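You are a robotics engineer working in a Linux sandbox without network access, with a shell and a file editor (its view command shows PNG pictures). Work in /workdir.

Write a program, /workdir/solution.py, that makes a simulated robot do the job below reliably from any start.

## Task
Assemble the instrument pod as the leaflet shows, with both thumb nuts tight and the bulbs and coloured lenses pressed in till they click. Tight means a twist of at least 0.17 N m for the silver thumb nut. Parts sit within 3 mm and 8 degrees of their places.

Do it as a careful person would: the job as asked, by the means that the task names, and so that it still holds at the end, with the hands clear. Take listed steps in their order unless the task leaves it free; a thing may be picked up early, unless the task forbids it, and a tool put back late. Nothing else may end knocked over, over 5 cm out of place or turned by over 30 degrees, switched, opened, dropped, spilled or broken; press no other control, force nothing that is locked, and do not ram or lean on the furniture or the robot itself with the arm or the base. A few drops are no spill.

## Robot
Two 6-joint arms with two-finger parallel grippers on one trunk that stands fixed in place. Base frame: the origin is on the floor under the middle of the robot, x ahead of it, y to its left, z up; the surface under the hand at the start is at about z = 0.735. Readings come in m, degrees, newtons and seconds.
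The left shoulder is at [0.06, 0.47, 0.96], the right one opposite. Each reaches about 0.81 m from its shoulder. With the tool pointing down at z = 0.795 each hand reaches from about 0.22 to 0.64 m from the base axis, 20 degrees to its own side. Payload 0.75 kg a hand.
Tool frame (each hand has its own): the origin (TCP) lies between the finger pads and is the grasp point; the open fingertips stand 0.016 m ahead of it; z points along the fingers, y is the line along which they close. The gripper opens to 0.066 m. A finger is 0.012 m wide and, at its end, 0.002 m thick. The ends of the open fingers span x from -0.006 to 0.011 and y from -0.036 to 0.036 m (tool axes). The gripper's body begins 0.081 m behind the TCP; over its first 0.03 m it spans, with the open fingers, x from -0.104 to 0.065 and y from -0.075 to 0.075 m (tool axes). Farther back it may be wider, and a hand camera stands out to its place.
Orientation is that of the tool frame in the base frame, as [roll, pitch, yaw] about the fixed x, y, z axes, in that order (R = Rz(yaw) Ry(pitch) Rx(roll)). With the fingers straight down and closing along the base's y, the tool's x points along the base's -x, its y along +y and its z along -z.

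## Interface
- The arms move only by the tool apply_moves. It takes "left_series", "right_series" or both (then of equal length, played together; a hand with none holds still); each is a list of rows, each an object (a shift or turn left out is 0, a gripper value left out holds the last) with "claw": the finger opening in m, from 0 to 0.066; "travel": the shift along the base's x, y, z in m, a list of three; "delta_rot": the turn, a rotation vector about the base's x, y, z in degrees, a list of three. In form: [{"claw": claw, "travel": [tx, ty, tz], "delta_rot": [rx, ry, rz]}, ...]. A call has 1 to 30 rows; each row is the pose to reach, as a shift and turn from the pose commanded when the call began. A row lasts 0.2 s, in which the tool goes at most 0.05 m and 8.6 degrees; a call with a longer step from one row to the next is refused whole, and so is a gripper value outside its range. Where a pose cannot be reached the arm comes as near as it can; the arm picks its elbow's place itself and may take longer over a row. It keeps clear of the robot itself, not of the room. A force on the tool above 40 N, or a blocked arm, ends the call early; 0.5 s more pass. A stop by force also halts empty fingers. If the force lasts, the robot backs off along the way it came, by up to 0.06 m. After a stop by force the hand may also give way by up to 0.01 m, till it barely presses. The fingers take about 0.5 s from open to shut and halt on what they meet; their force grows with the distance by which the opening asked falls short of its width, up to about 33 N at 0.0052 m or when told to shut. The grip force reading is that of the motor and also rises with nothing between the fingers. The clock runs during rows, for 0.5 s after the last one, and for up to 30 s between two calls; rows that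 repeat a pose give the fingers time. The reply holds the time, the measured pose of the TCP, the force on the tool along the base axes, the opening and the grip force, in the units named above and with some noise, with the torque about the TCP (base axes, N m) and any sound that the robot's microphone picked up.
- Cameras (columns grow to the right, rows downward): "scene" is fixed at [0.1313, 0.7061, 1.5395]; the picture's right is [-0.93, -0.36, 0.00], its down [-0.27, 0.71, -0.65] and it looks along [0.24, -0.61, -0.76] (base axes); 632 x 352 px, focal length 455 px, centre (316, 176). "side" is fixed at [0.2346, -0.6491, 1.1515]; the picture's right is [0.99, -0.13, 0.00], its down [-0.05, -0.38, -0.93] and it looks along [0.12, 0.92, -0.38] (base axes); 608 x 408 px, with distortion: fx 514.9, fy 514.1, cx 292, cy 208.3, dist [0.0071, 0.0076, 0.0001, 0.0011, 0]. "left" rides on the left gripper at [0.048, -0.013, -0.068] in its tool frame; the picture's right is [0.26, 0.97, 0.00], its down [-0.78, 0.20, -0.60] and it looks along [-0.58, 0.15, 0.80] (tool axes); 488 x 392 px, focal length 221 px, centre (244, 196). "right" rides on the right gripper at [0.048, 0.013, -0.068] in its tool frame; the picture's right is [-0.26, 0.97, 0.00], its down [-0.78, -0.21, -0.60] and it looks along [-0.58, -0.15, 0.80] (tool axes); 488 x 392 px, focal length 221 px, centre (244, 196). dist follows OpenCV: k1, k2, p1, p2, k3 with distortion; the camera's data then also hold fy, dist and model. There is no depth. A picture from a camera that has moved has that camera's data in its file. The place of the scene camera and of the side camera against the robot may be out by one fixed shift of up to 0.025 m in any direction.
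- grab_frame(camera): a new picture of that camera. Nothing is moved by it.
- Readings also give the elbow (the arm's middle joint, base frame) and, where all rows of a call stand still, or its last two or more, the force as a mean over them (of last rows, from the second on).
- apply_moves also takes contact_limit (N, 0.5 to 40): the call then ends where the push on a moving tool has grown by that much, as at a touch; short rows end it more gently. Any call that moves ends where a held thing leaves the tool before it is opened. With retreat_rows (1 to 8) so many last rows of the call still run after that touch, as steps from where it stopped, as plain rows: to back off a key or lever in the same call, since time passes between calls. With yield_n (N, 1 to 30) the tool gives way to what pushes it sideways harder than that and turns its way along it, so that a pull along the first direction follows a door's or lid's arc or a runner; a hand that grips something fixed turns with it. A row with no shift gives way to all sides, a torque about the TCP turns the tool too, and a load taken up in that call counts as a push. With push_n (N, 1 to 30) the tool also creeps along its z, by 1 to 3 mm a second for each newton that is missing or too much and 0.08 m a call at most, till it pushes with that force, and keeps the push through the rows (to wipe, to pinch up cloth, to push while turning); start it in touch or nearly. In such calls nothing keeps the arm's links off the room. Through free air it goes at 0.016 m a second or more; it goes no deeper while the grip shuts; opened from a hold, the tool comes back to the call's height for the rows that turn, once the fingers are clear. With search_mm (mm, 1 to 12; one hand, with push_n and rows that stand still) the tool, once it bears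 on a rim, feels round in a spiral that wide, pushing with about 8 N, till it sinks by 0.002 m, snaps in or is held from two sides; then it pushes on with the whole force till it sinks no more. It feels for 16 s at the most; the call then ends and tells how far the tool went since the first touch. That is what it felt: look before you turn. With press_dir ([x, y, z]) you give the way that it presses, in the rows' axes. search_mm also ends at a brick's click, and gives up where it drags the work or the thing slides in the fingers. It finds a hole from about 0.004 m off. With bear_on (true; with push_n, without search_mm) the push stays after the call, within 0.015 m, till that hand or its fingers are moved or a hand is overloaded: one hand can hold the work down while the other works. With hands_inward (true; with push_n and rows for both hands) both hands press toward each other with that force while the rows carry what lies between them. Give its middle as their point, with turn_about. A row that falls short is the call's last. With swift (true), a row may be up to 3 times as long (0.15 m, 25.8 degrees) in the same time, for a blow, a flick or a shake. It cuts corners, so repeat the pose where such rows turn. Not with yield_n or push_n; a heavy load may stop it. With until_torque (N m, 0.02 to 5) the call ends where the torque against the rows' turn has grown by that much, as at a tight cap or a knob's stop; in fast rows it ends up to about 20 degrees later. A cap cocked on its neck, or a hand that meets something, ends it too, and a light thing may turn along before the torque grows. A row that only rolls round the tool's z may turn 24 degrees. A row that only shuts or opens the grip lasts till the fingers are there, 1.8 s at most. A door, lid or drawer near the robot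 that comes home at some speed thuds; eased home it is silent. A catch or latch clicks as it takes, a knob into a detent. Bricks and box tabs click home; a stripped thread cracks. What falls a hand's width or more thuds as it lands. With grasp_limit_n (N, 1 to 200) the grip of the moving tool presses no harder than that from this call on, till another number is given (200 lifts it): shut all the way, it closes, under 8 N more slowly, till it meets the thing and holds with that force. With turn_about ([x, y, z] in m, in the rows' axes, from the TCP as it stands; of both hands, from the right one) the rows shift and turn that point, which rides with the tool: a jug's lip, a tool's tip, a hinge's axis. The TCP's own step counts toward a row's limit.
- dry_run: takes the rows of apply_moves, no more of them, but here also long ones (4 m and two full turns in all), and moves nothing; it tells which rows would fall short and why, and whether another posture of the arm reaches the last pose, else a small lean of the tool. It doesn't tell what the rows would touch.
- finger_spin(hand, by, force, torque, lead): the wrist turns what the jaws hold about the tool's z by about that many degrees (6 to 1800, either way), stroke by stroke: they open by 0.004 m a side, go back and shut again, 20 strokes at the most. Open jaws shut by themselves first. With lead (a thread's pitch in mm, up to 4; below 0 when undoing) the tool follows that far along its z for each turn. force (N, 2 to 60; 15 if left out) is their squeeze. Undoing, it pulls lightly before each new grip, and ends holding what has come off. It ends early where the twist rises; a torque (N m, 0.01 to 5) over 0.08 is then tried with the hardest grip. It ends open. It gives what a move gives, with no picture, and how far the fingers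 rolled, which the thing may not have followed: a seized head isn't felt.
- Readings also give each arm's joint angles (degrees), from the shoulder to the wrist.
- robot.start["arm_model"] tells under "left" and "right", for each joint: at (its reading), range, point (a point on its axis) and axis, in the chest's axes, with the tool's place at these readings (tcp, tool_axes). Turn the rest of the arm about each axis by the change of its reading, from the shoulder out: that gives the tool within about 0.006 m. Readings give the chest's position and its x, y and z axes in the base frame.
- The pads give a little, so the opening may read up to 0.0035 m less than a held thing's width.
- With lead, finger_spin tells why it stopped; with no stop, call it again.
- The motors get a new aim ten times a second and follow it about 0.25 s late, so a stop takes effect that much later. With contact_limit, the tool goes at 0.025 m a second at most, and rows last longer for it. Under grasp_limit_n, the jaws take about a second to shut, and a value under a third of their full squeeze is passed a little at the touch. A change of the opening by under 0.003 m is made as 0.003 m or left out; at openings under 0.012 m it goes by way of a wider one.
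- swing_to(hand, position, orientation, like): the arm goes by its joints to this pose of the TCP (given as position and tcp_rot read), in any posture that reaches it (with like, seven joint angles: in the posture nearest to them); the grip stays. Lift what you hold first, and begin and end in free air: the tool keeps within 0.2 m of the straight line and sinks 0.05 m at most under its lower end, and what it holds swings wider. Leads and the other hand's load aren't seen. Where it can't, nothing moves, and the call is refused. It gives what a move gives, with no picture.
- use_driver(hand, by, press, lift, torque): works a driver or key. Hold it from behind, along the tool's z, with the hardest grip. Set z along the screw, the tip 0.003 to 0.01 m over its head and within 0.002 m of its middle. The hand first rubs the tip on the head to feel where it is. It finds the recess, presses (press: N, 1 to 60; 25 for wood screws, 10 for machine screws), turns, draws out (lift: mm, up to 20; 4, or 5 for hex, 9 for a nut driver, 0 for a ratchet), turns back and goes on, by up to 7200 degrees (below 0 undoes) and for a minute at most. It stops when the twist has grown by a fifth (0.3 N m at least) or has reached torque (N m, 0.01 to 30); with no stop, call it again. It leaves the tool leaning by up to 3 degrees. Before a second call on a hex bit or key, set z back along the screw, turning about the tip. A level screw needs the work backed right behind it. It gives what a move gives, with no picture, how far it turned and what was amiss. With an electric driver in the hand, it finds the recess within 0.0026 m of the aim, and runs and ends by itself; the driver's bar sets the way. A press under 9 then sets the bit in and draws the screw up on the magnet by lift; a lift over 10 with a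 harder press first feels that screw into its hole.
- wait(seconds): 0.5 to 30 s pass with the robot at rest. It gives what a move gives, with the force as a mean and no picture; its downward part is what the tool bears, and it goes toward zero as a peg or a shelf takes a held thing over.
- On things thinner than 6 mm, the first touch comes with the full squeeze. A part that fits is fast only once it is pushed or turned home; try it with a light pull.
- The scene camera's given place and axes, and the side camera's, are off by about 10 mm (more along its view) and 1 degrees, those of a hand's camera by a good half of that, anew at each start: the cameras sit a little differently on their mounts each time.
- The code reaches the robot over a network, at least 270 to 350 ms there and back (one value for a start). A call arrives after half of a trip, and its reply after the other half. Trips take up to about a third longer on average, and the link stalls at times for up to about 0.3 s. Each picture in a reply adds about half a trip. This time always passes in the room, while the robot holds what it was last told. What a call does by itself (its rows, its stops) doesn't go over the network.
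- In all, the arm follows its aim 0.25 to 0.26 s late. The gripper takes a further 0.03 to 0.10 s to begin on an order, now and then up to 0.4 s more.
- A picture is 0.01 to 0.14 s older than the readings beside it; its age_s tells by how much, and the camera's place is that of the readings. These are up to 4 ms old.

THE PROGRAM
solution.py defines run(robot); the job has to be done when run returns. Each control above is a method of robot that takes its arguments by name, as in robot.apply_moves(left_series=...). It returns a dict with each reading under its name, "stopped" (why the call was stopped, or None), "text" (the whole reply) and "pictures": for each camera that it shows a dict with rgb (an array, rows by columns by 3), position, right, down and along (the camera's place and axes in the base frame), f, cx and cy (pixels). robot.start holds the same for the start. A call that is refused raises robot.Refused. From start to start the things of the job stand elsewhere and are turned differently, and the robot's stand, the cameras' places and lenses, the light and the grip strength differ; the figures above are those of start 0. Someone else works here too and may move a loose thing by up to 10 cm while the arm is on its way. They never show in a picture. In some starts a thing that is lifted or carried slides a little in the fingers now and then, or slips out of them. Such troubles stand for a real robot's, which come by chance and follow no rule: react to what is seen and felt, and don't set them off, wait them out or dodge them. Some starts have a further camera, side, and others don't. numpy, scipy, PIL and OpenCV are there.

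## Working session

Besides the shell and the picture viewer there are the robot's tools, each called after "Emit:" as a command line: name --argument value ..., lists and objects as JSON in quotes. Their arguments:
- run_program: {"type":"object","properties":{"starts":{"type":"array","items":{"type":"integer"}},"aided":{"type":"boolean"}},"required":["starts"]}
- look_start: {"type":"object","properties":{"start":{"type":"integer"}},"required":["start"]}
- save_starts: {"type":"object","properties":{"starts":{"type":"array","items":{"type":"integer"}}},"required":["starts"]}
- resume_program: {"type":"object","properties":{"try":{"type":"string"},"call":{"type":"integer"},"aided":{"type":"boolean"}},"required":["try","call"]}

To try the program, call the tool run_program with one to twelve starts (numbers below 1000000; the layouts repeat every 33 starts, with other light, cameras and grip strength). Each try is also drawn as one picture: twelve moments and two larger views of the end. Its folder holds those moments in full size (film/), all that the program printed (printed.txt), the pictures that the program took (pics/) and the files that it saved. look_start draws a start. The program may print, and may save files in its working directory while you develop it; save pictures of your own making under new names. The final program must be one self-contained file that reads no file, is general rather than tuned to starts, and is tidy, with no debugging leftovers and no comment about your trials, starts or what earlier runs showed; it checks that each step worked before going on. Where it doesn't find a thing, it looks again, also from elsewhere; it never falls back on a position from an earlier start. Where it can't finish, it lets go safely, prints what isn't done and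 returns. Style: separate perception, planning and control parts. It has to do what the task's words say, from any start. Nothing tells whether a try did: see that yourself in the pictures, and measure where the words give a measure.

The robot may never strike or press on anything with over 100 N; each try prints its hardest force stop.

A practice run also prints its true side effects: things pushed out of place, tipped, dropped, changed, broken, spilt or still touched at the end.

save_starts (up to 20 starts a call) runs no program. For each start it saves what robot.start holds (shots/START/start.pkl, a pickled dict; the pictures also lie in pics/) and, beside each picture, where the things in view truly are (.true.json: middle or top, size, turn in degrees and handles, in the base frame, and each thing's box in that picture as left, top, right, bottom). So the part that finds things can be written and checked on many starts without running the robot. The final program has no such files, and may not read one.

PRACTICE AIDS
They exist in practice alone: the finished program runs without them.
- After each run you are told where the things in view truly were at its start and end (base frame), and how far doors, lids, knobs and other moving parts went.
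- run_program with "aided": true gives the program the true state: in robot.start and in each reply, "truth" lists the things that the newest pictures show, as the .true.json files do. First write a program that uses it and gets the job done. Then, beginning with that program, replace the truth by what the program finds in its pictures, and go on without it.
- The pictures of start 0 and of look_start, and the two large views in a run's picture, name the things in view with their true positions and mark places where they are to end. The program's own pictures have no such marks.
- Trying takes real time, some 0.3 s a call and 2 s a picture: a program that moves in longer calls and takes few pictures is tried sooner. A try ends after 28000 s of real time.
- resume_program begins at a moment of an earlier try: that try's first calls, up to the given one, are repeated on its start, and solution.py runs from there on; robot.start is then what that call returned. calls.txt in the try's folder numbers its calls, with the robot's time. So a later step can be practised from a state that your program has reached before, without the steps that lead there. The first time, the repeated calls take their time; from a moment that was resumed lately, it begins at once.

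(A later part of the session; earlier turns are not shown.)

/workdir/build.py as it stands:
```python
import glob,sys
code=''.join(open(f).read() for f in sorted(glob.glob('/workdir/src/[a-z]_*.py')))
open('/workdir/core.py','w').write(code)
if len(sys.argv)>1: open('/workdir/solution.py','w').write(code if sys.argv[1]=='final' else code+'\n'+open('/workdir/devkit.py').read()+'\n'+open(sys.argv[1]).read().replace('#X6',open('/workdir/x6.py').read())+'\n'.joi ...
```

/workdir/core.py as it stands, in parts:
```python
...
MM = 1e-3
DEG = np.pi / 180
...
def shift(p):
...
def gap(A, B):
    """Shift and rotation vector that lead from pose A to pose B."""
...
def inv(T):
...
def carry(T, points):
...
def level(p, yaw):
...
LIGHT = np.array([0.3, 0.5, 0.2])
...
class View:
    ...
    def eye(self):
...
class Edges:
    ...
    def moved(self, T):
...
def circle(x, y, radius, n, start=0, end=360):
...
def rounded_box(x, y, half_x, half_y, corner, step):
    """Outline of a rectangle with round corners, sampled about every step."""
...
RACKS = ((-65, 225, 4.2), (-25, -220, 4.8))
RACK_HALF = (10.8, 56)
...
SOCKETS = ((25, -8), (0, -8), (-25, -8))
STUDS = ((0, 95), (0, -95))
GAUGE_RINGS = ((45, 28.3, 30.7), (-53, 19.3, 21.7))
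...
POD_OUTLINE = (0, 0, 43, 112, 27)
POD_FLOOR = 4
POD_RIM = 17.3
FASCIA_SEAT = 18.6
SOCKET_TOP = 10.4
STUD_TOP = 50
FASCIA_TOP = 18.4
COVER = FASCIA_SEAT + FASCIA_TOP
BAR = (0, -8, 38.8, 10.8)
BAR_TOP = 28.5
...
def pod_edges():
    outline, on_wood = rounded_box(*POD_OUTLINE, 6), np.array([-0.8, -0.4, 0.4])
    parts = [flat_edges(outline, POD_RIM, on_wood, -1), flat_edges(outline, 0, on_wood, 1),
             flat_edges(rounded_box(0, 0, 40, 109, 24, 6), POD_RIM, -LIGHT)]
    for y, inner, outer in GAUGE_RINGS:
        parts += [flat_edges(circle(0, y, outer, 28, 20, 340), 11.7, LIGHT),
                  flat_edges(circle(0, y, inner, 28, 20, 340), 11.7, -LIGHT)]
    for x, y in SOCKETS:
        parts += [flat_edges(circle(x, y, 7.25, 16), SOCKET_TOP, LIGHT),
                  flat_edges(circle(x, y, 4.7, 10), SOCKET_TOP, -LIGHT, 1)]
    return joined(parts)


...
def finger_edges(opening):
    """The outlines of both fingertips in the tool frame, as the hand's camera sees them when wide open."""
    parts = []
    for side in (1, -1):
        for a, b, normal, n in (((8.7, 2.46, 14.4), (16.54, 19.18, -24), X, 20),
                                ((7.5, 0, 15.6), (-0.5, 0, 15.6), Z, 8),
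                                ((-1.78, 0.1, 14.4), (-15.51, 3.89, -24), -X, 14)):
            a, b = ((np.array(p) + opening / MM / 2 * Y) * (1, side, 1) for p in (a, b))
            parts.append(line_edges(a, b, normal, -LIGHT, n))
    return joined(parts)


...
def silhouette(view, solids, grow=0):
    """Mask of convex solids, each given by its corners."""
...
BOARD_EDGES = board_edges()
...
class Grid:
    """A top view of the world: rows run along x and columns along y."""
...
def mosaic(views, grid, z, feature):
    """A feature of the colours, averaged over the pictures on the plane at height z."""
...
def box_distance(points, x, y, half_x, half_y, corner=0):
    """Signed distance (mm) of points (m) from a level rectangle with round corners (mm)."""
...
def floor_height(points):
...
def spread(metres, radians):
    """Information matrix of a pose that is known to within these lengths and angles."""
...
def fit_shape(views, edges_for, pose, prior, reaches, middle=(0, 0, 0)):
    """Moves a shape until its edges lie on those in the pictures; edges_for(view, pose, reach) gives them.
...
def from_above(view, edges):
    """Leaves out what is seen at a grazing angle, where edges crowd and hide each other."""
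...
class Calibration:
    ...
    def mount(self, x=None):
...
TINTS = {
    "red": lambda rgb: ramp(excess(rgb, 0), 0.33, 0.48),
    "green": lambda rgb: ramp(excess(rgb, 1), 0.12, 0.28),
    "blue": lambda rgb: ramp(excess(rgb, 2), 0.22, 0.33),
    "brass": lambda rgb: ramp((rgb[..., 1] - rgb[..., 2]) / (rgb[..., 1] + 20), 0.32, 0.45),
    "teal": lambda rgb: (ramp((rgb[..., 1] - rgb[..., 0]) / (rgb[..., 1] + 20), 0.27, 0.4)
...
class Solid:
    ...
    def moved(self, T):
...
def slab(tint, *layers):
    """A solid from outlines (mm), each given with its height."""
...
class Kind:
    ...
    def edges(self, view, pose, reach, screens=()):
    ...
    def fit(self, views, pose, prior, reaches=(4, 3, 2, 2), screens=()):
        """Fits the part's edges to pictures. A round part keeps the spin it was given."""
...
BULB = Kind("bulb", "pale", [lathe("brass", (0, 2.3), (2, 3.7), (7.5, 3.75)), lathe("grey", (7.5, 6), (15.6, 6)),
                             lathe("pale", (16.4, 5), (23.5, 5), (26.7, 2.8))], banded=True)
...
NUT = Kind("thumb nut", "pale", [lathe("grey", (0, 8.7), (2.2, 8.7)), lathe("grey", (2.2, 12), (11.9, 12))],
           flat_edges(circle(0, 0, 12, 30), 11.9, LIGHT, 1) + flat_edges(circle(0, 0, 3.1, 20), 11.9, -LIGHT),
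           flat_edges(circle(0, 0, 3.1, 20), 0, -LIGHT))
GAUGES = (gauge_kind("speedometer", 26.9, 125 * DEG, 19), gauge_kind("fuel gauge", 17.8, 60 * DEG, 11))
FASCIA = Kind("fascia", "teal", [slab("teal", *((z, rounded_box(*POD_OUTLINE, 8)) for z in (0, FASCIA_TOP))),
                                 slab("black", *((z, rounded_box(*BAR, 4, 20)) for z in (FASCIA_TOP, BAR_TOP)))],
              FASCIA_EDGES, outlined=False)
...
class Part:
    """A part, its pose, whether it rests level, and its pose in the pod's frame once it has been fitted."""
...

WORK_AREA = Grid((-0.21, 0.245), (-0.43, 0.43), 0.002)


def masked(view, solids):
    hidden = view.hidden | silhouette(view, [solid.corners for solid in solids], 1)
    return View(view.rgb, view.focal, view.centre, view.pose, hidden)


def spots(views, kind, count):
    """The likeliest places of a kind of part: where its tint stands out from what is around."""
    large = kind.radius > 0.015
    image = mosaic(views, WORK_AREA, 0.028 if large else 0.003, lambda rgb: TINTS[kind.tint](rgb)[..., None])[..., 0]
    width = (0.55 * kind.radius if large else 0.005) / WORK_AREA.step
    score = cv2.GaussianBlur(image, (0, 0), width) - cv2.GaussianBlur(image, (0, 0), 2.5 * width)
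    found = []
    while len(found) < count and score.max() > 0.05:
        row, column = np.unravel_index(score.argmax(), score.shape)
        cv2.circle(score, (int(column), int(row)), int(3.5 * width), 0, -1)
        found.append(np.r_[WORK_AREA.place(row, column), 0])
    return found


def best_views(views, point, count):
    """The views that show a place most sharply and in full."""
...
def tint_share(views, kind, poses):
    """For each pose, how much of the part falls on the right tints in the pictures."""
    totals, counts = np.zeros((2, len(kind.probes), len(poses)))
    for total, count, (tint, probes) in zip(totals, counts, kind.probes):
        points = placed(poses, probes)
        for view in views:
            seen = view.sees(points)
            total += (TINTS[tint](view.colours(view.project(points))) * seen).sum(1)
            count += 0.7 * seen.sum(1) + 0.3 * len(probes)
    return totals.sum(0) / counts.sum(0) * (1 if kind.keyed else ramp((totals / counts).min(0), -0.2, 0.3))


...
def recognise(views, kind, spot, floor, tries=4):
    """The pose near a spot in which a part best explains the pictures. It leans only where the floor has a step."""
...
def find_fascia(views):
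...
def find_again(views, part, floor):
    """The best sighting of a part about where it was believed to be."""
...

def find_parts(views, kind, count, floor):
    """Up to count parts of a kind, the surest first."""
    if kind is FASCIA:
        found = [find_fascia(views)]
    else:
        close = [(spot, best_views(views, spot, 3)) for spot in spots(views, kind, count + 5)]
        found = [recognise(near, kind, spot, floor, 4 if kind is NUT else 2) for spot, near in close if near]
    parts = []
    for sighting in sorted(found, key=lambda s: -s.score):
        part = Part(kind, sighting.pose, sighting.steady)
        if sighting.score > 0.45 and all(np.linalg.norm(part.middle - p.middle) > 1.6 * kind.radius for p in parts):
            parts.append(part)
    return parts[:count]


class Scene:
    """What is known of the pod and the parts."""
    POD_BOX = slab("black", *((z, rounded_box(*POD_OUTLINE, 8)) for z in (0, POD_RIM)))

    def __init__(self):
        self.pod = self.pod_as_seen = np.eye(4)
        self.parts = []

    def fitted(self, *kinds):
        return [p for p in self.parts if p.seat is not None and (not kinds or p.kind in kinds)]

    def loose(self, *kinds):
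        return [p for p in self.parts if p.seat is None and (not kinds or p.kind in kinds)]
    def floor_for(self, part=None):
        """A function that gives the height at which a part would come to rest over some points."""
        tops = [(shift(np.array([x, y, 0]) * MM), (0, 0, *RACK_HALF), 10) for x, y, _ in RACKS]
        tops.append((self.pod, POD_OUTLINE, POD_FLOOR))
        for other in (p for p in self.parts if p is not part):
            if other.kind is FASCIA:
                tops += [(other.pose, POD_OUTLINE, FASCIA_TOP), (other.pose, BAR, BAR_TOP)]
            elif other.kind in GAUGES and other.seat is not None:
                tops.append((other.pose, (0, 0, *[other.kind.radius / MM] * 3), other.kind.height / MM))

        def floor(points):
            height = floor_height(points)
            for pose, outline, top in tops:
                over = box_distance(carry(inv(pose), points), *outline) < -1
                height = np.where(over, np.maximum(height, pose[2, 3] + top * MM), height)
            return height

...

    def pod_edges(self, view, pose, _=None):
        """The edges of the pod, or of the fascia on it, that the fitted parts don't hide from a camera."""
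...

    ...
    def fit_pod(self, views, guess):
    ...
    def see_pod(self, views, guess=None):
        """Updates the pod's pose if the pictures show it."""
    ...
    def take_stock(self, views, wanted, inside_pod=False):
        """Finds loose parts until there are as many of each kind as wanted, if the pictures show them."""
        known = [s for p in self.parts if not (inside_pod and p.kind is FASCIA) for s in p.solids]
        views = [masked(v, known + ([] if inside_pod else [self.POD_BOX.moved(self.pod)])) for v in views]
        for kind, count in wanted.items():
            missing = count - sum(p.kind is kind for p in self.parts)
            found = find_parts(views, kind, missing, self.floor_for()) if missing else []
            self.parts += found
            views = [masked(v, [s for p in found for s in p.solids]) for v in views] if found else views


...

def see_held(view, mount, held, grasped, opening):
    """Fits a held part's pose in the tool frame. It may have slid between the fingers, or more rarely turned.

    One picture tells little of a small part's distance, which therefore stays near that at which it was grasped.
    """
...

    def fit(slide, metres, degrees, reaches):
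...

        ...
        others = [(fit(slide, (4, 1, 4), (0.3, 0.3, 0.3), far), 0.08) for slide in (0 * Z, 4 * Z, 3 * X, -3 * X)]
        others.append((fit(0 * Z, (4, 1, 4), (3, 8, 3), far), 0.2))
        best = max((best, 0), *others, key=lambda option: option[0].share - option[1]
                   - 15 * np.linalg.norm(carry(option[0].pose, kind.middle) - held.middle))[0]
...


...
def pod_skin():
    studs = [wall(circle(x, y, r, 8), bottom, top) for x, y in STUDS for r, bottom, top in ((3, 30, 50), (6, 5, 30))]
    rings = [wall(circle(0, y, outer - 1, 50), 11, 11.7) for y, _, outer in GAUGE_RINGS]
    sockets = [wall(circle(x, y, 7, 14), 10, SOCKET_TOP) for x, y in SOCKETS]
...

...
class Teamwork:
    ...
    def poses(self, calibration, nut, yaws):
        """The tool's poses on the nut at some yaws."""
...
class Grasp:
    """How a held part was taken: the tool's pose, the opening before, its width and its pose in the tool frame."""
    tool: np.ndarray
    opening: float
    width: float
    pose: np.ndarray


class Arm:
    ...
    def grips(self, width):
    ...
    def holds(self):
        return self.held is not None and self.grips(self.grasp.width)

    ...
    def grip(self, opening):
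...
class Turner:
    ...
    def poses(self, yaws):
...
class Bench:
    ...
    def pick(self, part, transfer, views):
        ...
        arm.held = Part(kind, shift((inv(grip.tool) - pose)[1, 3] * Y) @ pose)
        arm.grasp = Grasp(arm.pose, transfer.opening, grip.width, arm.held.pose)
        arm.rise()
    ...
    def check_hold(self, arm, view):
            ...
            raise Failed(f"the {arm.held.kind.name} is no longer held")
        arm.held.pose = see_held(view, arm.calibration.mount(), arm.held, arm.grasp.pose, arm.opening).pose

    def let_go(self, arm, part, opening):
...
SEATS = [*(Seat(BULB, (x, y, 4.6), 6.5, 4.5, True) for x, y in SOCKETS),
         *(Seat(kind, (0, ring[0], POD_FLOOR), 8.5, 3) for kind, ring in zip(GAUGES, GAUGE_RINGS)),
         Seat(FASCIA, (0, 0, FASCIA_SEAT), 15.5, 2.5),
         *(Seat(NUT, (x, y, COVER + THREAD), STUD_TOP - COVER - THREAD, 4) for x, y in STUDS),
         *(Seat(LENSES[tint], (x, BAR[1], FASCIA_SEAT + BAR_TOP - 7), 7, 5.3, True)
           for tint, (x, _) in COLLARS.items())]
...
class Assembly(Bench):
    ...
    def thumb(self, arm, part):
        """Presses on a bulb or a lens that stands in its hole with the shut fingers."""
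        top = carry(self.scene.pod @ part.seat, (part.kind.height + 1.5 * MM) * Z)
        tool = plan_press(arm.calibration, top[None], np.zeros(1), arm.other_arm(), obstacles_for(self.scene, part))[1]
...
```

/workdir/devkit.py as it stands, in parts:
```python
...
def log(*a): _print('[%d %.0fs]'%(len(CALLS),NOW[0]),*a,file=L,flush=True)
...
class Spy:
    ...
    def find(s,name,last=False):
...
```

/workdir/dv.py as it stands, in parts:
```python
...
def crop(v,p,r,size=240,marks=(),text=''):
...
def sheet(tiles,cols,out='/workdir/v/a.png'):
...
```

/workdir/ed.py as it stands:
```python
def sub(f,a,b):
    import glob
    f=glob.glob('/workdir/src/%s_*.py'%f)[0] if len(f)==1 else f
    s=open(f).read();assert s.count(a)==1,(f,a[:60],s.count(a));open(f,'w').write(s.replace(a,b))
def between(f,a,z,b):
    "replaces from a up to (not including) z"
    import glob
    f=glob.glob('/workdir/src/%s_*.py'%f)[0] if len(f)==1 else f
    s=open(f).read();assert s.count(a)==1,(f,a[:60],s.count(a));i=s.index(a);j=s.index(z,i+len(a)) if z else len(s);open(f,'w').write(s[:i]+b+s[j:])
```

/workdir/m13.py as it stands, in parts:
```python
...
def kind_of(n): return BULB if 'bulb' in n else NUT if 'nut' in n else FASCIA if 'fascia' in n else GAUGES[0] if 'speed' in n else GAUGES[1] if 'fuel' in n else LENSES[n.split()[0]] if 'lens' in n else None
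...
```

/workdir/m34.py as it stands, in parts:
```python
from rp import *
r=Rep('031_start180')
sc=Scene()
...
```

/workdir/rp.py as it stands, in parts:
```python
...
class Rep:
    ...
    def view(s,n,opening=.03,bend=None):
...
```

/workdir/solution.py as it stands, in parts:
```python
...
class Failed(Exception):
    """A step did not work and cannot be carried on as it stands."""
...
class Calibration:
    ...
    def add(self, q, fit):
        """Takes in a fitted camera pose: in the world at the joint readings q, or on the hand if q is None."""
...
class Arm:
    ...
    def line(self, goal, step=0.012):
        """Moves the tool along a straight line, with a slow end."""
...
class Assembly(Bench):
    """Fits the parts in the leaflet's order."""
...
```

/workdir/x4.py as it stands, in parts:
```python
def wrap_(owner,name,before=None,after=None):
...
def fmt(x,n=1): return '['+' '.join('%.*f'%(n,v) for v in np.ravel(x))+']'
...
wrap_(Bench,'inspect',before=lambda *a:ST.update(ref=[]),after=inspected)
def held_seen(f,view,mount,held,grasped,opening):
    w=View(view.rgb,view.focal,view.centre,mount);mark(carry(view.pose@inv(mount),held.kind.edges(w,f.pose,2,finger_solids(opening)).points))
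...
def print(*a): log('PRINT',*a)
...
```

```bash
cd /workdir && export OMP_NUM_THREADS=1; python3 - <<'E'
from ed import *
sub('e','''def spots(views, kind, count):
    """The likeliest places of a kind of part: where its tint stands out from what is around."""
    large = kind.radius > 0.015
    image = mosaic(views, WORK_AREA, 0.028 if large else 0.003, lambda rgb: TINTS[kind.tint](rgb)[..., None])[..., 0]
''','''def spots(views, kind, count, level):
    """The likeliest places of a kind of part on some level: where its tint stands out from what is around."""
    large = kind.radius > 0.015
    image = mosaic(views, WORK_AREA, level + (0.028 if large else 0.003),
                   lambda rgb: TINTS[kind.tint](rgb)[..., None])[..., 0]
'''.replace('level):','height):').replace('on some level','that lies at some height').replace('level + ','height + '))
between('e','def find_parts(','    parts = []\n','''def find_parts(views, kind, count, floor, heights):
    """Up to count parts of a kind, the surest first. They are looked for at the given heights."""
    if kind is FASCIA:
        found = [find_fascia(views)]
    else:
        close = [(spot, best_views(views, spot, 3)) for z in heights for spot in spots(views, kind, count + 5, z)]
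        found = [recognise(near, kind, spot, floor, 4 if kind is NUT else 2) for spot, near in close if near]
''')
between('e','        tops = [(shift(np.array([x, y, 0]) * MM), (0, 0, *RACK_HALF), 10)','    def pod_edges(self','''        tops = [(np.eye(4), (x, y, *RACK_HALF), 10, np.inf) for x, y, _ in RACKS]
        tops += [(self.pod, *top) for top in POD_TOPS]
        for other in (p for p in self.parts if p is not part):
            if other.kind is FASCIA:
                tops += [(other.pose, POD_OUTLINE, FASCIA_TOP, np.inf), (other.pose, BAR, BAR_TOP, np.inf)]
            elif other.kind in GAUGES and other.seat is not None:
                tops.append((other.pose, (0, 0, *[other.kind.radius / MM] * 3), other.kind.height / MM, np.inf))

        def floor(points):
            height = floor_height(points)
            for pose, outline, top, width in tops:
                depth = -1 - box_distance(carry(inv(pose), points), *outline)
                height = np.where((depth > 0) & (depth < width), np.maximum(height, pose[2, 3] + top * MM), height)
            return height

        return floor

''')
sub('e','''WORK_AREA = Grid((-0.21, 0.245), (-0.43, 0.43), 0.002)
''','''WORK_AREA = Grid((-0.21, 0.245), (-0.43, 0.43), 0.002)

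# What a part can rest on in the pod (mm): the outline, the height, and how far inward from the outline it reaches.
POD_TOPS = [(POD_OUTLINE, POD_FLOOR, np.inf), (POD_OUTLINE, POD_RIM, 2.5),
            *(((0, y, *[outer + 2] * 3), RING_TOP, outer - inner + 1) for y, inner, outer in GAUGE_RINGS),
            *(((x, y, 8.2, 8.2, 8.2), SOCKET_TOP, 2.5) for x, y in SOCKETS)]
''')
sub('c','SOCKET_TOP = 10.4\n','SOCKET_TOP = 10.4\nRING_TOP = 11.7\n')
sub('c','20, 340), 11.7, LIGHT)','20, 340), RING_TOP, LIGHT)')
sub('c','20, 340), 11.7, -LIGHT)','20, 340), RING_TOP, -LIGHT)')
sub('f','50), 11, 11.7)','50), 11, RING_TOP)')
sub('e','''        for kind, count in wanted.items():
            missing = count - sum(p.kind is kind for p in self.parts)
            found = find_parts(views, kind, missing, self.floor_for()) if missing else []
''','''        heights = (COVER * MM * bool(self.fitted(FASCIA)) + np.array([4, 20]) * MM) if inside_pod else [0]
        for kind, count in wanted.items():
            missing = count - sum(p.kind is kind for p in self.parts)
            found = find_parts(views, kind, missing, self.floor_for(), heights) if missing else []
''')
# no turn correction for a small part in a regular grip
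sub('e','''def see_held(view, mount, held, grasped, opening):
    """Fits a held part's pose in the tool frame. It may have slid between the fingers, or more rarely turned.
''','''def see_held(view, mount, held, grasped, opening, may_turn):
    """Fits a held part's pose in the tool frame. It may have slid between the fingers, and in some grips turned.
''')
sub('e','''        others.append((fit(0 * Z, (4, 1, 4), (3, 8, 3), far), 0.2))
''','''        if may_turn:
            others.append((fit(0 * Z, (4, 1, 4), (3, 8, 3), far), 0.2))
''')
sub('g','''    """How a held part was taken: the tool's pose, the opening before, its width and its pose in the tool frame."""
    tool: np.ndarray
    opening: float
    width: float
    pose: np.ndarray
''','''    """How a held part was taken: the tool's pose, the opening before, the grip and its pose in the tool frame."""
    tool: np.ndarray
    opening: float
    grip: Grip
    pose: np.ndarray
''')
sub('g','self.grips(self.grasp.width)','self.grips(self.grasp.grip.width)')
sub('h','Grasp(arm.pose, transfer.opening, grip.width, arm.held.pose)','Grasp(arm.pose, transfer.opening, grip, arm.held.pose)')
sub('h','''        arm.held.pose = see_held(view, arm.calibration.mount(), arm.held, arm.grasp.pose, arm.opening).pose
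''','''        may_turn = arm.held.kind.keyed or arm.grasp.grip.taking > 0
        arm.held.pose = see_held(view, arm.calibration.mount(), arm.held, arm.grasp.pose, arm.opening, may_turn).pose
''')
sub('x4.py','def held_seen(f,view,mount,held,grasped,opening):','def held_seen(f,view,mount,held,grasped,opening,*a):')
E
python3 build.py final; cat > m36.py <<'E'
from rp import *
import core
r=Rep('031_start180')
def views(ns):
    out=[]
    for n in ns:
        best=None
        for b in (1,-1):
            v=r.view(n,.024,b);f=fit_shape([v],lambda view,T,reach:from_above(view,(BOARD_EDGES).moved(T)),np.eye(4),spread([MM]*3,.1*DEG),(2,));s=f.good
            f=sc.fit_pod([v],sc.pod);s+=f.good*(np.linalg.norm(gap(sc.pod,f.pose)[:3])<.005)
            if best is None or s>best[0]: best=(s,v)
        out.append(best[1])
    return out
tiles=[]
for fitted,sets in ((1,((217,220,223),(226,228,231,233,235,238,240,242,244,246),(250,252,254,256,258,261,263,266,268,270))),(2,((321,323,325,329,331,333,335,337),(340,342,344,346,349,352,354,356,358,360)))):
  for ns in sets:
    sc=Scene();sc.pod=level([-.0042,-.002,0],-.58*DEG)
    sc.parts=[Part(BULB,sc.pod@s.pose,True,s.pose) for s in SEATS[:fitted]]
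    vs=views(ns);sc.see_pod(best_views(vs,0*Z,3));t=time.time()
    vs=[masked(v,[s for p in sc.parts for s in p.solids]) for v in vs]
    res=[]
    for z in (.004,.02):
        for spot in spots(vs,BULB,6,z):
            near=best_views(vs,spot,3)
            if near and np.linalg.norm(spot)<.04:
                s=recognise(near,BULB,spot,sc.floor_for(),2);res.append((s,near));print(ns[0],z,spot/MM,'%.2f'%s.score,carry(inv(sc.pod)@s.pose,BULB.middle)/MM,s.pose[:3,2],s.steady)
    print('t %.1f'%(time.time()-t))
    if res:
        s,near=max(res,key=lambda a:a[0].score);tiles+=[crop(v,carry(s.pose,BULB.middle),.035,240,[(BULB.edges(v,s.pose,2).points,(255,0,255))]) for v in (near*3)[:3]]
sheet(tiles,6)
E
python3 m36.py
```

```text
217 0.02 [ 8. -4.  0.] 0.50 [ 7.15 -5.27 15.02] [0.88 0.47 0.  ] True
t 0.8
226 0.02 [10. -4.  0.] 0.47 [ 8.14 -3.02 16.15] [0.85 0.53 0.  ] True
t 1.0
t 0.4
t 0.3
t 0.4
```

View /workdir/v/a.png

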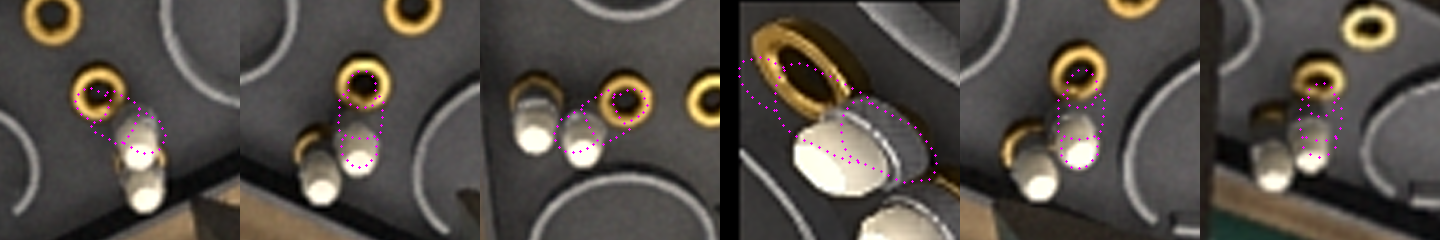

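```bash
cd /workdir && export OMP_NUM_THREADS=1; python3 - <<'E'
from ed import *
sub('e','''    """For each pose, how much of the part falls on the right tints in the pictures."""
''','''    """For each pose, how much of the part falls on the right tints in the pictures. An upright bulb hides its stem."""
''')
sub('e','''            count += 0.7 * seen.sum(1) + 0.3 * len(probes)
''','''            count += 0.7 * seen.sum(1) + 0.3 * len(probes)
    totals[0] = np.where((kind is BULB) & (poses[:, 2, 2] > 0.9), 0.6 * counts[0], totals[0])
''')
sub('e','''def masked(view, solids):
    hidden = view.hidden | silhouette(view, [solid.corners for solid in solids], 1)
''','''def masked(view, solids, within=None):
    """A picture without what some solids cover, and without all that lies outside one more solid."""
    hidden = view.hidden | silhouette(view, [solid.corners for solid in solids], 1)
    if within:
        hidden |= ~silhouette(view, [within.corners], 10)
''')
between('e','        known = [s for p in self.parts if not (inside_pod','        for kind, count in wanted.items():','''        known = [s for p in self.parts if not (inside_pod and p.kind is FASCIA) for s in p.solids]
        if inside_pod:
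            views = [masked(v, known, None if FASCIA in wanted else self.POD_ROOM.moved(self.pod)) for v in views]
            heights = COVER * MM * bool(self.fitted(FASCIA)) + np.array([4, 22]) * MM
        else:
            views, heights = [masked(v, [*known, self.POD_BOX.moved(self.pod)]) for v in views], [0]
''')
sub('e','''    POD_BOX = slab("black", *((z, rounded_box(*POD_OUTLINE, 8)) for z in (0, POD_RIM)))
''','''    POD_BOX = slab("black", *((z, rounded_box(*POD_OUTLINE, 8)) for z in (0, POD_RIM)))
    POD_ROOM = slab("black", *((z, rounded_box(0, 0, 65, 135, 40, 20)) for z in (0, 65)))
''')
sub('m36.py','''[s for p in sc.parts for s in p.solids]) for''','''[s for p in sc.parts for s in p.solids],sc.POD_ROOM.moved(sc.pod)) for''')
sub('m36.py','(.004,.02)','(.004,.022)')
sub('m36.py','if near and np.linalg.norm(spot)<.04:','if near:')
sub('m36.py','res.append((s,near));print(','res.append((s,near));s.score>.3 and print(')
sub('m36.py','    vs=[masked','    raw=vs;vs=[masked')
sub('m36.py','''key=lambda a:a[0].score);tiles''','''key=lambda a:a[0].score);p=Part(BULB,s.pose,s.steady);a=find_again(best_views(raw,p.middle,2),p,sc.floor_for(p));print('again %.2f'%a.score,carry(inv(sc.pod)@a.pose,BULB.middle)/MM,a.pose[:3,2]);tiles''')
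E
python3 build.py final; python3 m36.py
```

```text
217 0.004 [  54. -140.    0.] 0.33 [  52.61 -132.41   13.35] [-0.  0.  1.] True
217 0.004 [14.  0.  0.] 0.66 [11.59 -3.69 17.31] [0. 0. 1.] True
217 0.004 [  38. -142.    0.] 0.34 [  48.72 -139.54   13.35] [-0.  0.  1.] True
217 0.004 [ 18. 106.   0.] 0.54 [  9.99 101.74  17.35] [-0.  0.  1.] True
217 0.022 [  40. -136.    0.] 0.35 [  52.66 -132.27   13.35] [-0.  0.  1.] True
217 0.022 [ 8. -4.  0.] 0.66 [11.6  -3.67 17.31] [0. 0. 1.] True
217 0.022 [  6. 100.   0.] 0.33 [ -0.91 102.51  23.14] [-0.  0.  1.] True
217 0.022 [   2. -102.    0.] 0.35 [   9.22 -103.77   17.34] [0. 0. 1.] True
217 0.022 [12. 56.  0.] 0.35 [19.41 56.4  17.34] [-0. -0.  1.] True
t 7.0
again 0.67 [11.65 -3.08 17.32] [0. 0. 1.]
226 0.004 [  48. -138.    0.] 0.33 [  48.69 -141.08   13.36] [-0. -0.  1.] True
226 0.004 [154. 178.   0.] 0.30 [147.71 186.46  13.35] [0. 0. 1.] True
226 0.004 [162. 200.   0.] 0.37 [149.63 192.8   13.35] [ 0. -0.  1.] True
226 0.004 [174. 188.   0.] 0.45 [167.57 181.4   11.34] [-0.  0.  1.] True
226 0.022 [  36. -138.    0.] 0.37 [  49.06 -140.92   13.36] [ 0. -0.  1.] True
226 0.022 [132. 170.   0.] 0.38 [144.94 188.36  13.36] [0. 0. 1.] True
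226 0.022 [ 8. -4.  0.] 0.67 [12.82 -2.43 17.31] [-0. -0.  1.] True
226 0.022 [146. 160.   0.] 0.54 [156.08 171.17  13.35] [ 0. -0.  1.] True
t 6.6
again 0.69 [12.82 -2.08 17.35] [-0. -0.  1.]
250 0.004 [  48. -134.    0.] 0.37 [  46.99 -134.7    13.35] [ 0. -0.  1.] True
250 0.004 [  60. -146.    0.] 0.40 [  56.11 -133.59   13.35] [-0. -0.  1.] True
250 0.004 [10. 16.  0.] 0.32 [ 6.54 26.13 17.35] [0. 0. 1.] True
250 0.022 [  46. -142.    0.] 0.37 [  46.8  -135.14   13.35] [0. 0. 1.] True
250 0.022 [ 8. -2.  0.] 0.54 [11.55 -3.52 17.32] [-0. -0.  1.] True
t 6.5
again 0.59 [11.52 -3.   17.33] [ 0. -0.  1.]
321 0.004 [  50. -146.    0.] 0.41 [  49.75 -140.27   13.34] [0. 0. 1.] True
321 0.004 [160. 202.   0.] 0.36 [153.48 193.36  13.35] [-0. -0.  1.] True
321 0.004 [154. 178.   0.] 0.37 [151.87 176.6   13.35] [0. 0. 1.] True
321 0.004 [176. 186.   0.] 0.36 [161.91 186.86  13.34] [0. 0. 1.] True
321 0.004 [  6. 126.   0.] 0.42 [ 12.12 124.54  13.35] [ 0. -0.  1.] True
321 0.004 [  48. -130.    0.] 0.42 [  49.69 -135.49   13.36] [-0.  0.  1.] True
321 0.022 [  36. -138.    0.] 0.36 [  50.23 -141.93   13.36] [ 0. -0.  1.] True
321 0.022 [144. 158.   0.] 0.44 [156.18 167.32  13.35] [ 0. -0.  1.] True
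321 0.022 [  2. 112.   0.] 0.54 [ 11.38 124.23  13.35] [ 0. -0.  1.] True
321 0.022 [ 8. -2.  0.] 0.66 [12.76 -2.23 17.32] [-0. -0.  1.] True
t 7.0
again 0.56 [12.78 -2.21 17.34] [ 0. -0.  1.]
340 0.004 [  48. -134.    0.] 0.36 [  47.75 -136.34   13.36] [-0. -0.  1.] True
340 0.004 [  56. -148.    0.] 0.38 [  54.48 -135.14   13.36] [-0. -0.  1.] True
340 0.022 [  46. -142.    0.] 0.42 [  47.82 -136.26   13.37] [-0.  0.  1.] True
340 0.022 [ -6. -84.   0.] 0.32 [  8.23 -80.89  17.38] [ 0. -0.  1.] True
t 6.4
again 0.22 [  47.11 -137.16   13.35] [-0.01  0.    1.  ]
```

View /workdir/v/a.png

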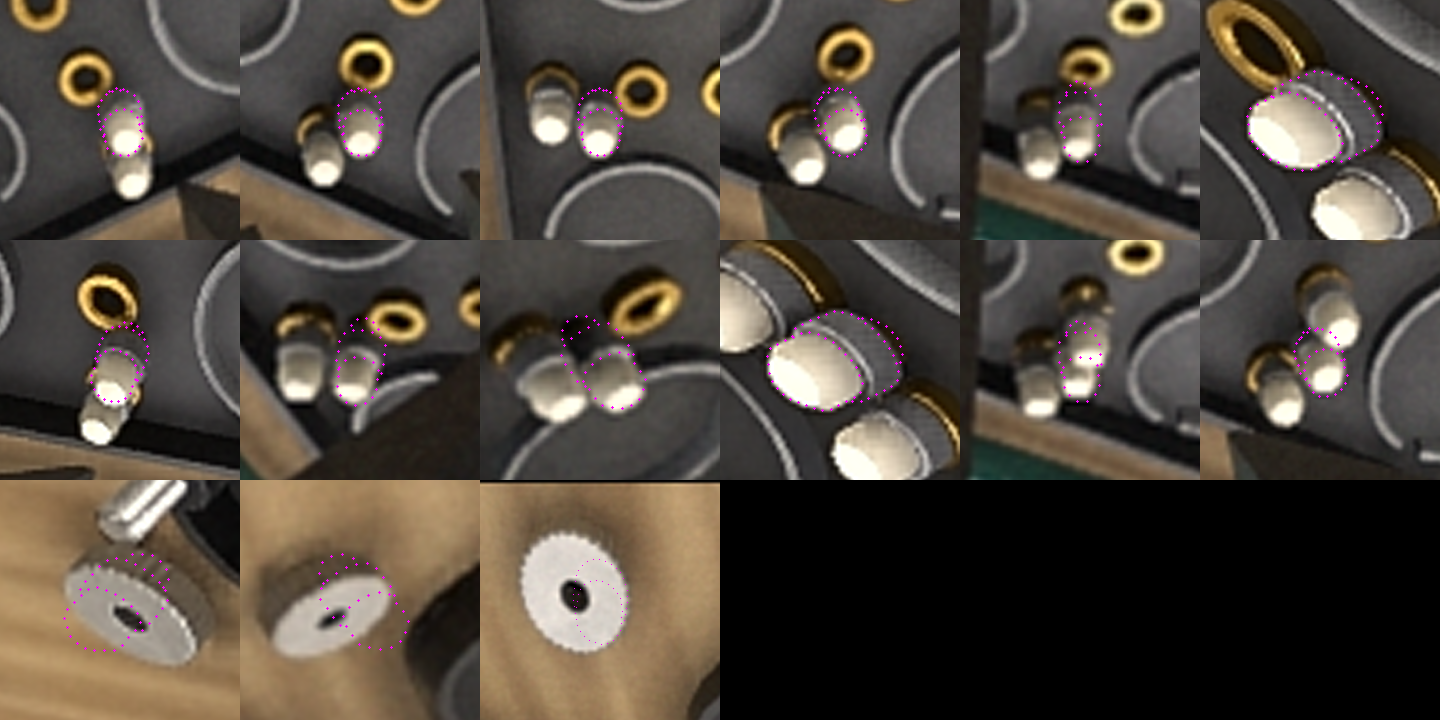

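```bash
cd /workdir && export OMP_NUM_THREADS=1; python3 - <<'E'
from ed import *
sub('e','''    """For each pose, how much of the part falls on the right tints in the pictures. An upright bulb hides its stem."""
''','''    """For each pose, how much of the part falls on the right tints in the pictures.

    A bulb that stands on the pod's floor shows nothing of its stem.
    """
''')
sub('e','''    totals[0] = np.where((kind is BULB) & (poses[:, 2, 2] > 0.9), 0.6 * counts[0], totals[0])
''','''    standing = (kind is BULB) & (poses[:, 2, 2] > 0.9) & (abs(poses[:, 2, 3] / MM - POD_FLOOR) < 2)
    totals[0] = np.where(standing, 0.6 * counts[0], totals[0])
''')
sub('e','''            views = [masked(v, known, None if FASCIA in wanted else self.POD_ROOM.moved(self.pod)) for v in views]
''','''            known += [stud.moved(self.pod) for stud in self.STUD_TIPS]
            views = [masked(v, known, None if FASCIA in wanted else self.POD_ROOM.moved(self.pod)) for v in views]
''')
sub('e','''for z in (0, 65)))
''','''for z in (0, 65)))
    STUD_TIPS = [slab("grey", *((z, circle(x, y, 3.5, 8)) for z in (30, STUD_TOP))) for x, y in STUDS]
''')
sub('m36.py','[s for p in sc.parts for s in p.solids],','[s for p in sc.parts for s in p.solids]+[s.moved(sc.pod) for s in sc.STUD_TIPS],')
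E
python3 build.py final; python3 m36.py; cat x11.py | head -40; cat build.py
```

```text
217 0.004 [14.  0.  0.] 0.66 [11.59 -3.69 17.31] [0. 0. 1.] True
217 0.004 [24. 58.  0.] 0.37 [20.66 54.   17.34] [-0.  0.  1.] True
217 0.022 [ 8. -4.  0.] 0.66 [11.6  -3.67 17.31] [0. 0. 1.] True
217 0.022 [12. 56.  0.] 0.35 [19.41 56.4  17.34] [-0. -0.  1.] True
t 6.8
again 0.67 [11.65 -3.08 17.32] [0. 0. 1.]
226 0.022 [ 8. -4.  0.] 0.67 [12.82 -2.43 17.31] [-0. -0.  1.] True
t 6.5
again 0.69 [12.82 -2.08 17.35] [-0. -0.  1.]
250 0.004 [10. 16.  0.] 0.32 [ 6.54 26.13 17.35] [0. 0. 1.] True
250 0.022 [ 8. -2.  0.] 0.54 [11.55 -3.52 17.32] [-0. -0.  1.] True
t 7.0
again 0.59 [11.52 -3.   17.33] [ 0. -0.  1.]
321 0.022 [ 8. -2.  0.] 0.66 [12.76 -2.23 17.32] [-0. -0.  1.] True
t 7.3
again 0.56 [12.78 -2.21 17.34] [ 0. -0.  1.]
340 0.022 [-24.  20.   0.] 0.33 [-13.99  23.48  17.35] [-0. -0.  1.] True
t 6.4
again 0.29 [-13.31  23.37  17.35] [-0. -0.  1.]
def wrap_(owner,name,before=None,after=None):
    f=getattr(owner,name) if not isinstance(owner,dict) else owner[name]
    def g(*a,**k):
        if before: before(*a,**k)
        try: r=f(*a,**k)
        except Failed as e:
            if name in('plan','inspect','enter','fit','tighten'): log('  FAILED in',name,e)
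            raise
        if after: after(r,*a,**k)
        return r
    if isinstance(owner,dict): owner[name]=g
    else: setattr(owner,name,g)
G=globals();ST={}
def fmt(x,n=1): return '['+' '.join('%.*f'%(n,v) for v in np.ravel(x))+']'
def tell(name):
    spy=ST['spy']
    if not any('board' in t['name'] for t in spy.things.values()) or not spy.find('pod back'): return
    pod=spy.find('pod back')[0];W=inv(level([*pod[0][:2],0],pod[1]+90*DEG))
    log('  truth',*['%s %s t%s y%.0f;'%(t['name'].split()[-1],fmt(carry(W,p)/MM,0),t['tilt'],wrap(y+yaw_of(W)+90*DEG)/DEG) for p,y,t in spy.find(name.split()[-1] if 'lens' not in name and 'gauge' not in name else name.split()[0],True) if np.linalg.norm(carry(W,p)[:2]*[2,1])<.14 and kind_of(t['name'])],'pod',fmt(pod[0][:2]/MM,0),'%.0f'%(pod[1]/DEG+90))
def tilts(tr,K): return '%.0f/%.0f'%tuple(np.arccos(np.clip(-T[2,2],-1,1))/DEG*np.sign(-T[2,0]+1e-6) for T in(tr.start@tr.grip.approach,tr.goal@tr.grip.tool))+(' MAKESHIFT %.1f w%.0f skew%.0f'%(tr.grip.taking,tr.grip.width/MM,np.linalg.norm(gap(tr.grip.tool,tr.grip.approach)[3:])/DEG) if tr.grip.taking else '')+' roll%.0f'%(np.arcsin((tr.start@tr.grip.approach)[2,1])/DEG)
wrap_(G,'calibrate',after=lambda r,arm,s:(log('calibrated',arm.hand,len(r),fmt(np.linalg.norm(arm.calibration.errors(arm.calibration.x),axis=1),0),'stand %.0f'%(arm.calibration.stand_front/MM)),ST.setdefault('survey',[]).extend(pack(v,h=arm.hand) for v in r)))
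wrap_(Scene,'take_stock',after=lambda r,s,*a:log('stock',*['%s%s t%.0f'%(p.kind.name[:5],fmt(p.middle/MM,0),np.arccos(np.clip(p.pose[2,2],-1,1))/DEG) for p in s.loose()]))
_fs=fit_shape
def fit_shape(views,edges_for,pose,*a):
    f=_fs(views,edges_for,pose,*a);ST['fit']=(f,edges_for,pose,views);return f
def pod_seen(r,s,views,*a):
    f,ef,p,_=ST['fit'];mark(ef(views[-1],f.pose,2).points);log('  pod %.2f/%d'%(f.share,f.good),fmt(gap(p,f.pose)/U6))
wrap_(Scene,'fit_pod',after=pod_seen)
def dials_seen(r,s,view):
    f,ef,p,_=ST['fit'];log('  dials',r,'%.2f/%d'%(f.share,f.good),fmt(gap(p,f.pose)/U6))
wrap_(Scene,'dials_in_place',after=dials_seen)
_refine=refine
def refine(views,kind,pose,steady):
    s=_refine(views,kind,pose,steady);ST.setdefault('ref',[]).append(s)
    if sys._getframe(1).f_code.co_name=='sits': mark(kind.edges(views[-1],s.pose,2).points);log('  sits score %.2f'%s.score,fmt(untwist(s.pose@inv(pose),carry(pose,kind.middle))/U6))
    return s
_kf=Kind.fit
def kf(kind,views,pose,*a):
    f=_kf(kind,views,pose,*a);by=sys._getframe(1).f_code.co_name
    if by in('see_close','tighten') and len(views)==1: mark(kind.edges(views[-1],f.pose,2).points);log('  %s share %.2f'%(by,f.share),fmt(untwist(f.pose@inv(pose),carry(pose,kind.middle))/U6))
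import glob,sys
code=''.join(open(f).read() for f in sorted(glob.glob('/workdir/src/[a-z]_*.py')))
open('/workdir/core.py','w').write(code)
if len(sys.argv)>1: open('/workdir/solution.py','w').write(code if sys.argv[1]=='final' else code+'\n'+open('/workdir/devkit.py').read()+'\n'+open(sys.argv[1]).read().replace('#X6',open('/workdir/x6.py').read())+'\n'.join(sys.argv[2:])+'\n')
```

```bash
cd /workdir && cp x4.py x13.py && cat >> x13.py <<'E'
DROPPED=set();RNG=np.random.default_rng(START)
_place=Assembly.place
def place(job,arm,part,seat,transfer):
    if part.kind is not FASCIA and ST['n'] not in DROPPED:
        DROPPED.add(ST['n']);d=np.r_[RNG.uniform(-15,15),RNG.uniform(-45,45),0]*MM*(1 if part.kind is not NUT else .6)
        if part.kind is NUT: d[1]=-abs(d[1])*np.sign(seat.place[1])
        try: arm.line(shift(d)@arm.pose)
        except Failed: pass
        log('DROP',part.kind.name,fmt((arm.pose@arm.held.pose)[:3,3]/MM,0));arm.grip(arm.opening+.008);arm.grip(min(arm.opening+.008,.066))
        raise Failed('dropped')
    return _place(job,arm,part,seat,transfer)
Assembly.place=place
Assembly.tighten=lambda *a:None
def whereabouts(r,b,kind,*a):
    spy=ST['spy'];log('  TRUTH',*['%s t%s;'%(fmt(p/MM,0),t['tilt']) for p,y,t in spy.find('') if kind_of(t['name']) is kind])
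wrap_(Bench,'search',after=whereabouts)
A=(2,3,5,6,7,8,9,10);B=(0,1,2,3,4,7,10)
TRIES=4;SKIP=A if START%2 else B
E
sed -i 's/^TRIES=4;SKIP=A if START%2 else B/TRIES=4;SKIP=(3,5,6,7,8,9,10) if START%3 else B/' x13.py; python3 build.py x13.py && python3 -c "import ast;ast.parse(open('solution.py').read())"
```

```text
(no output)
```

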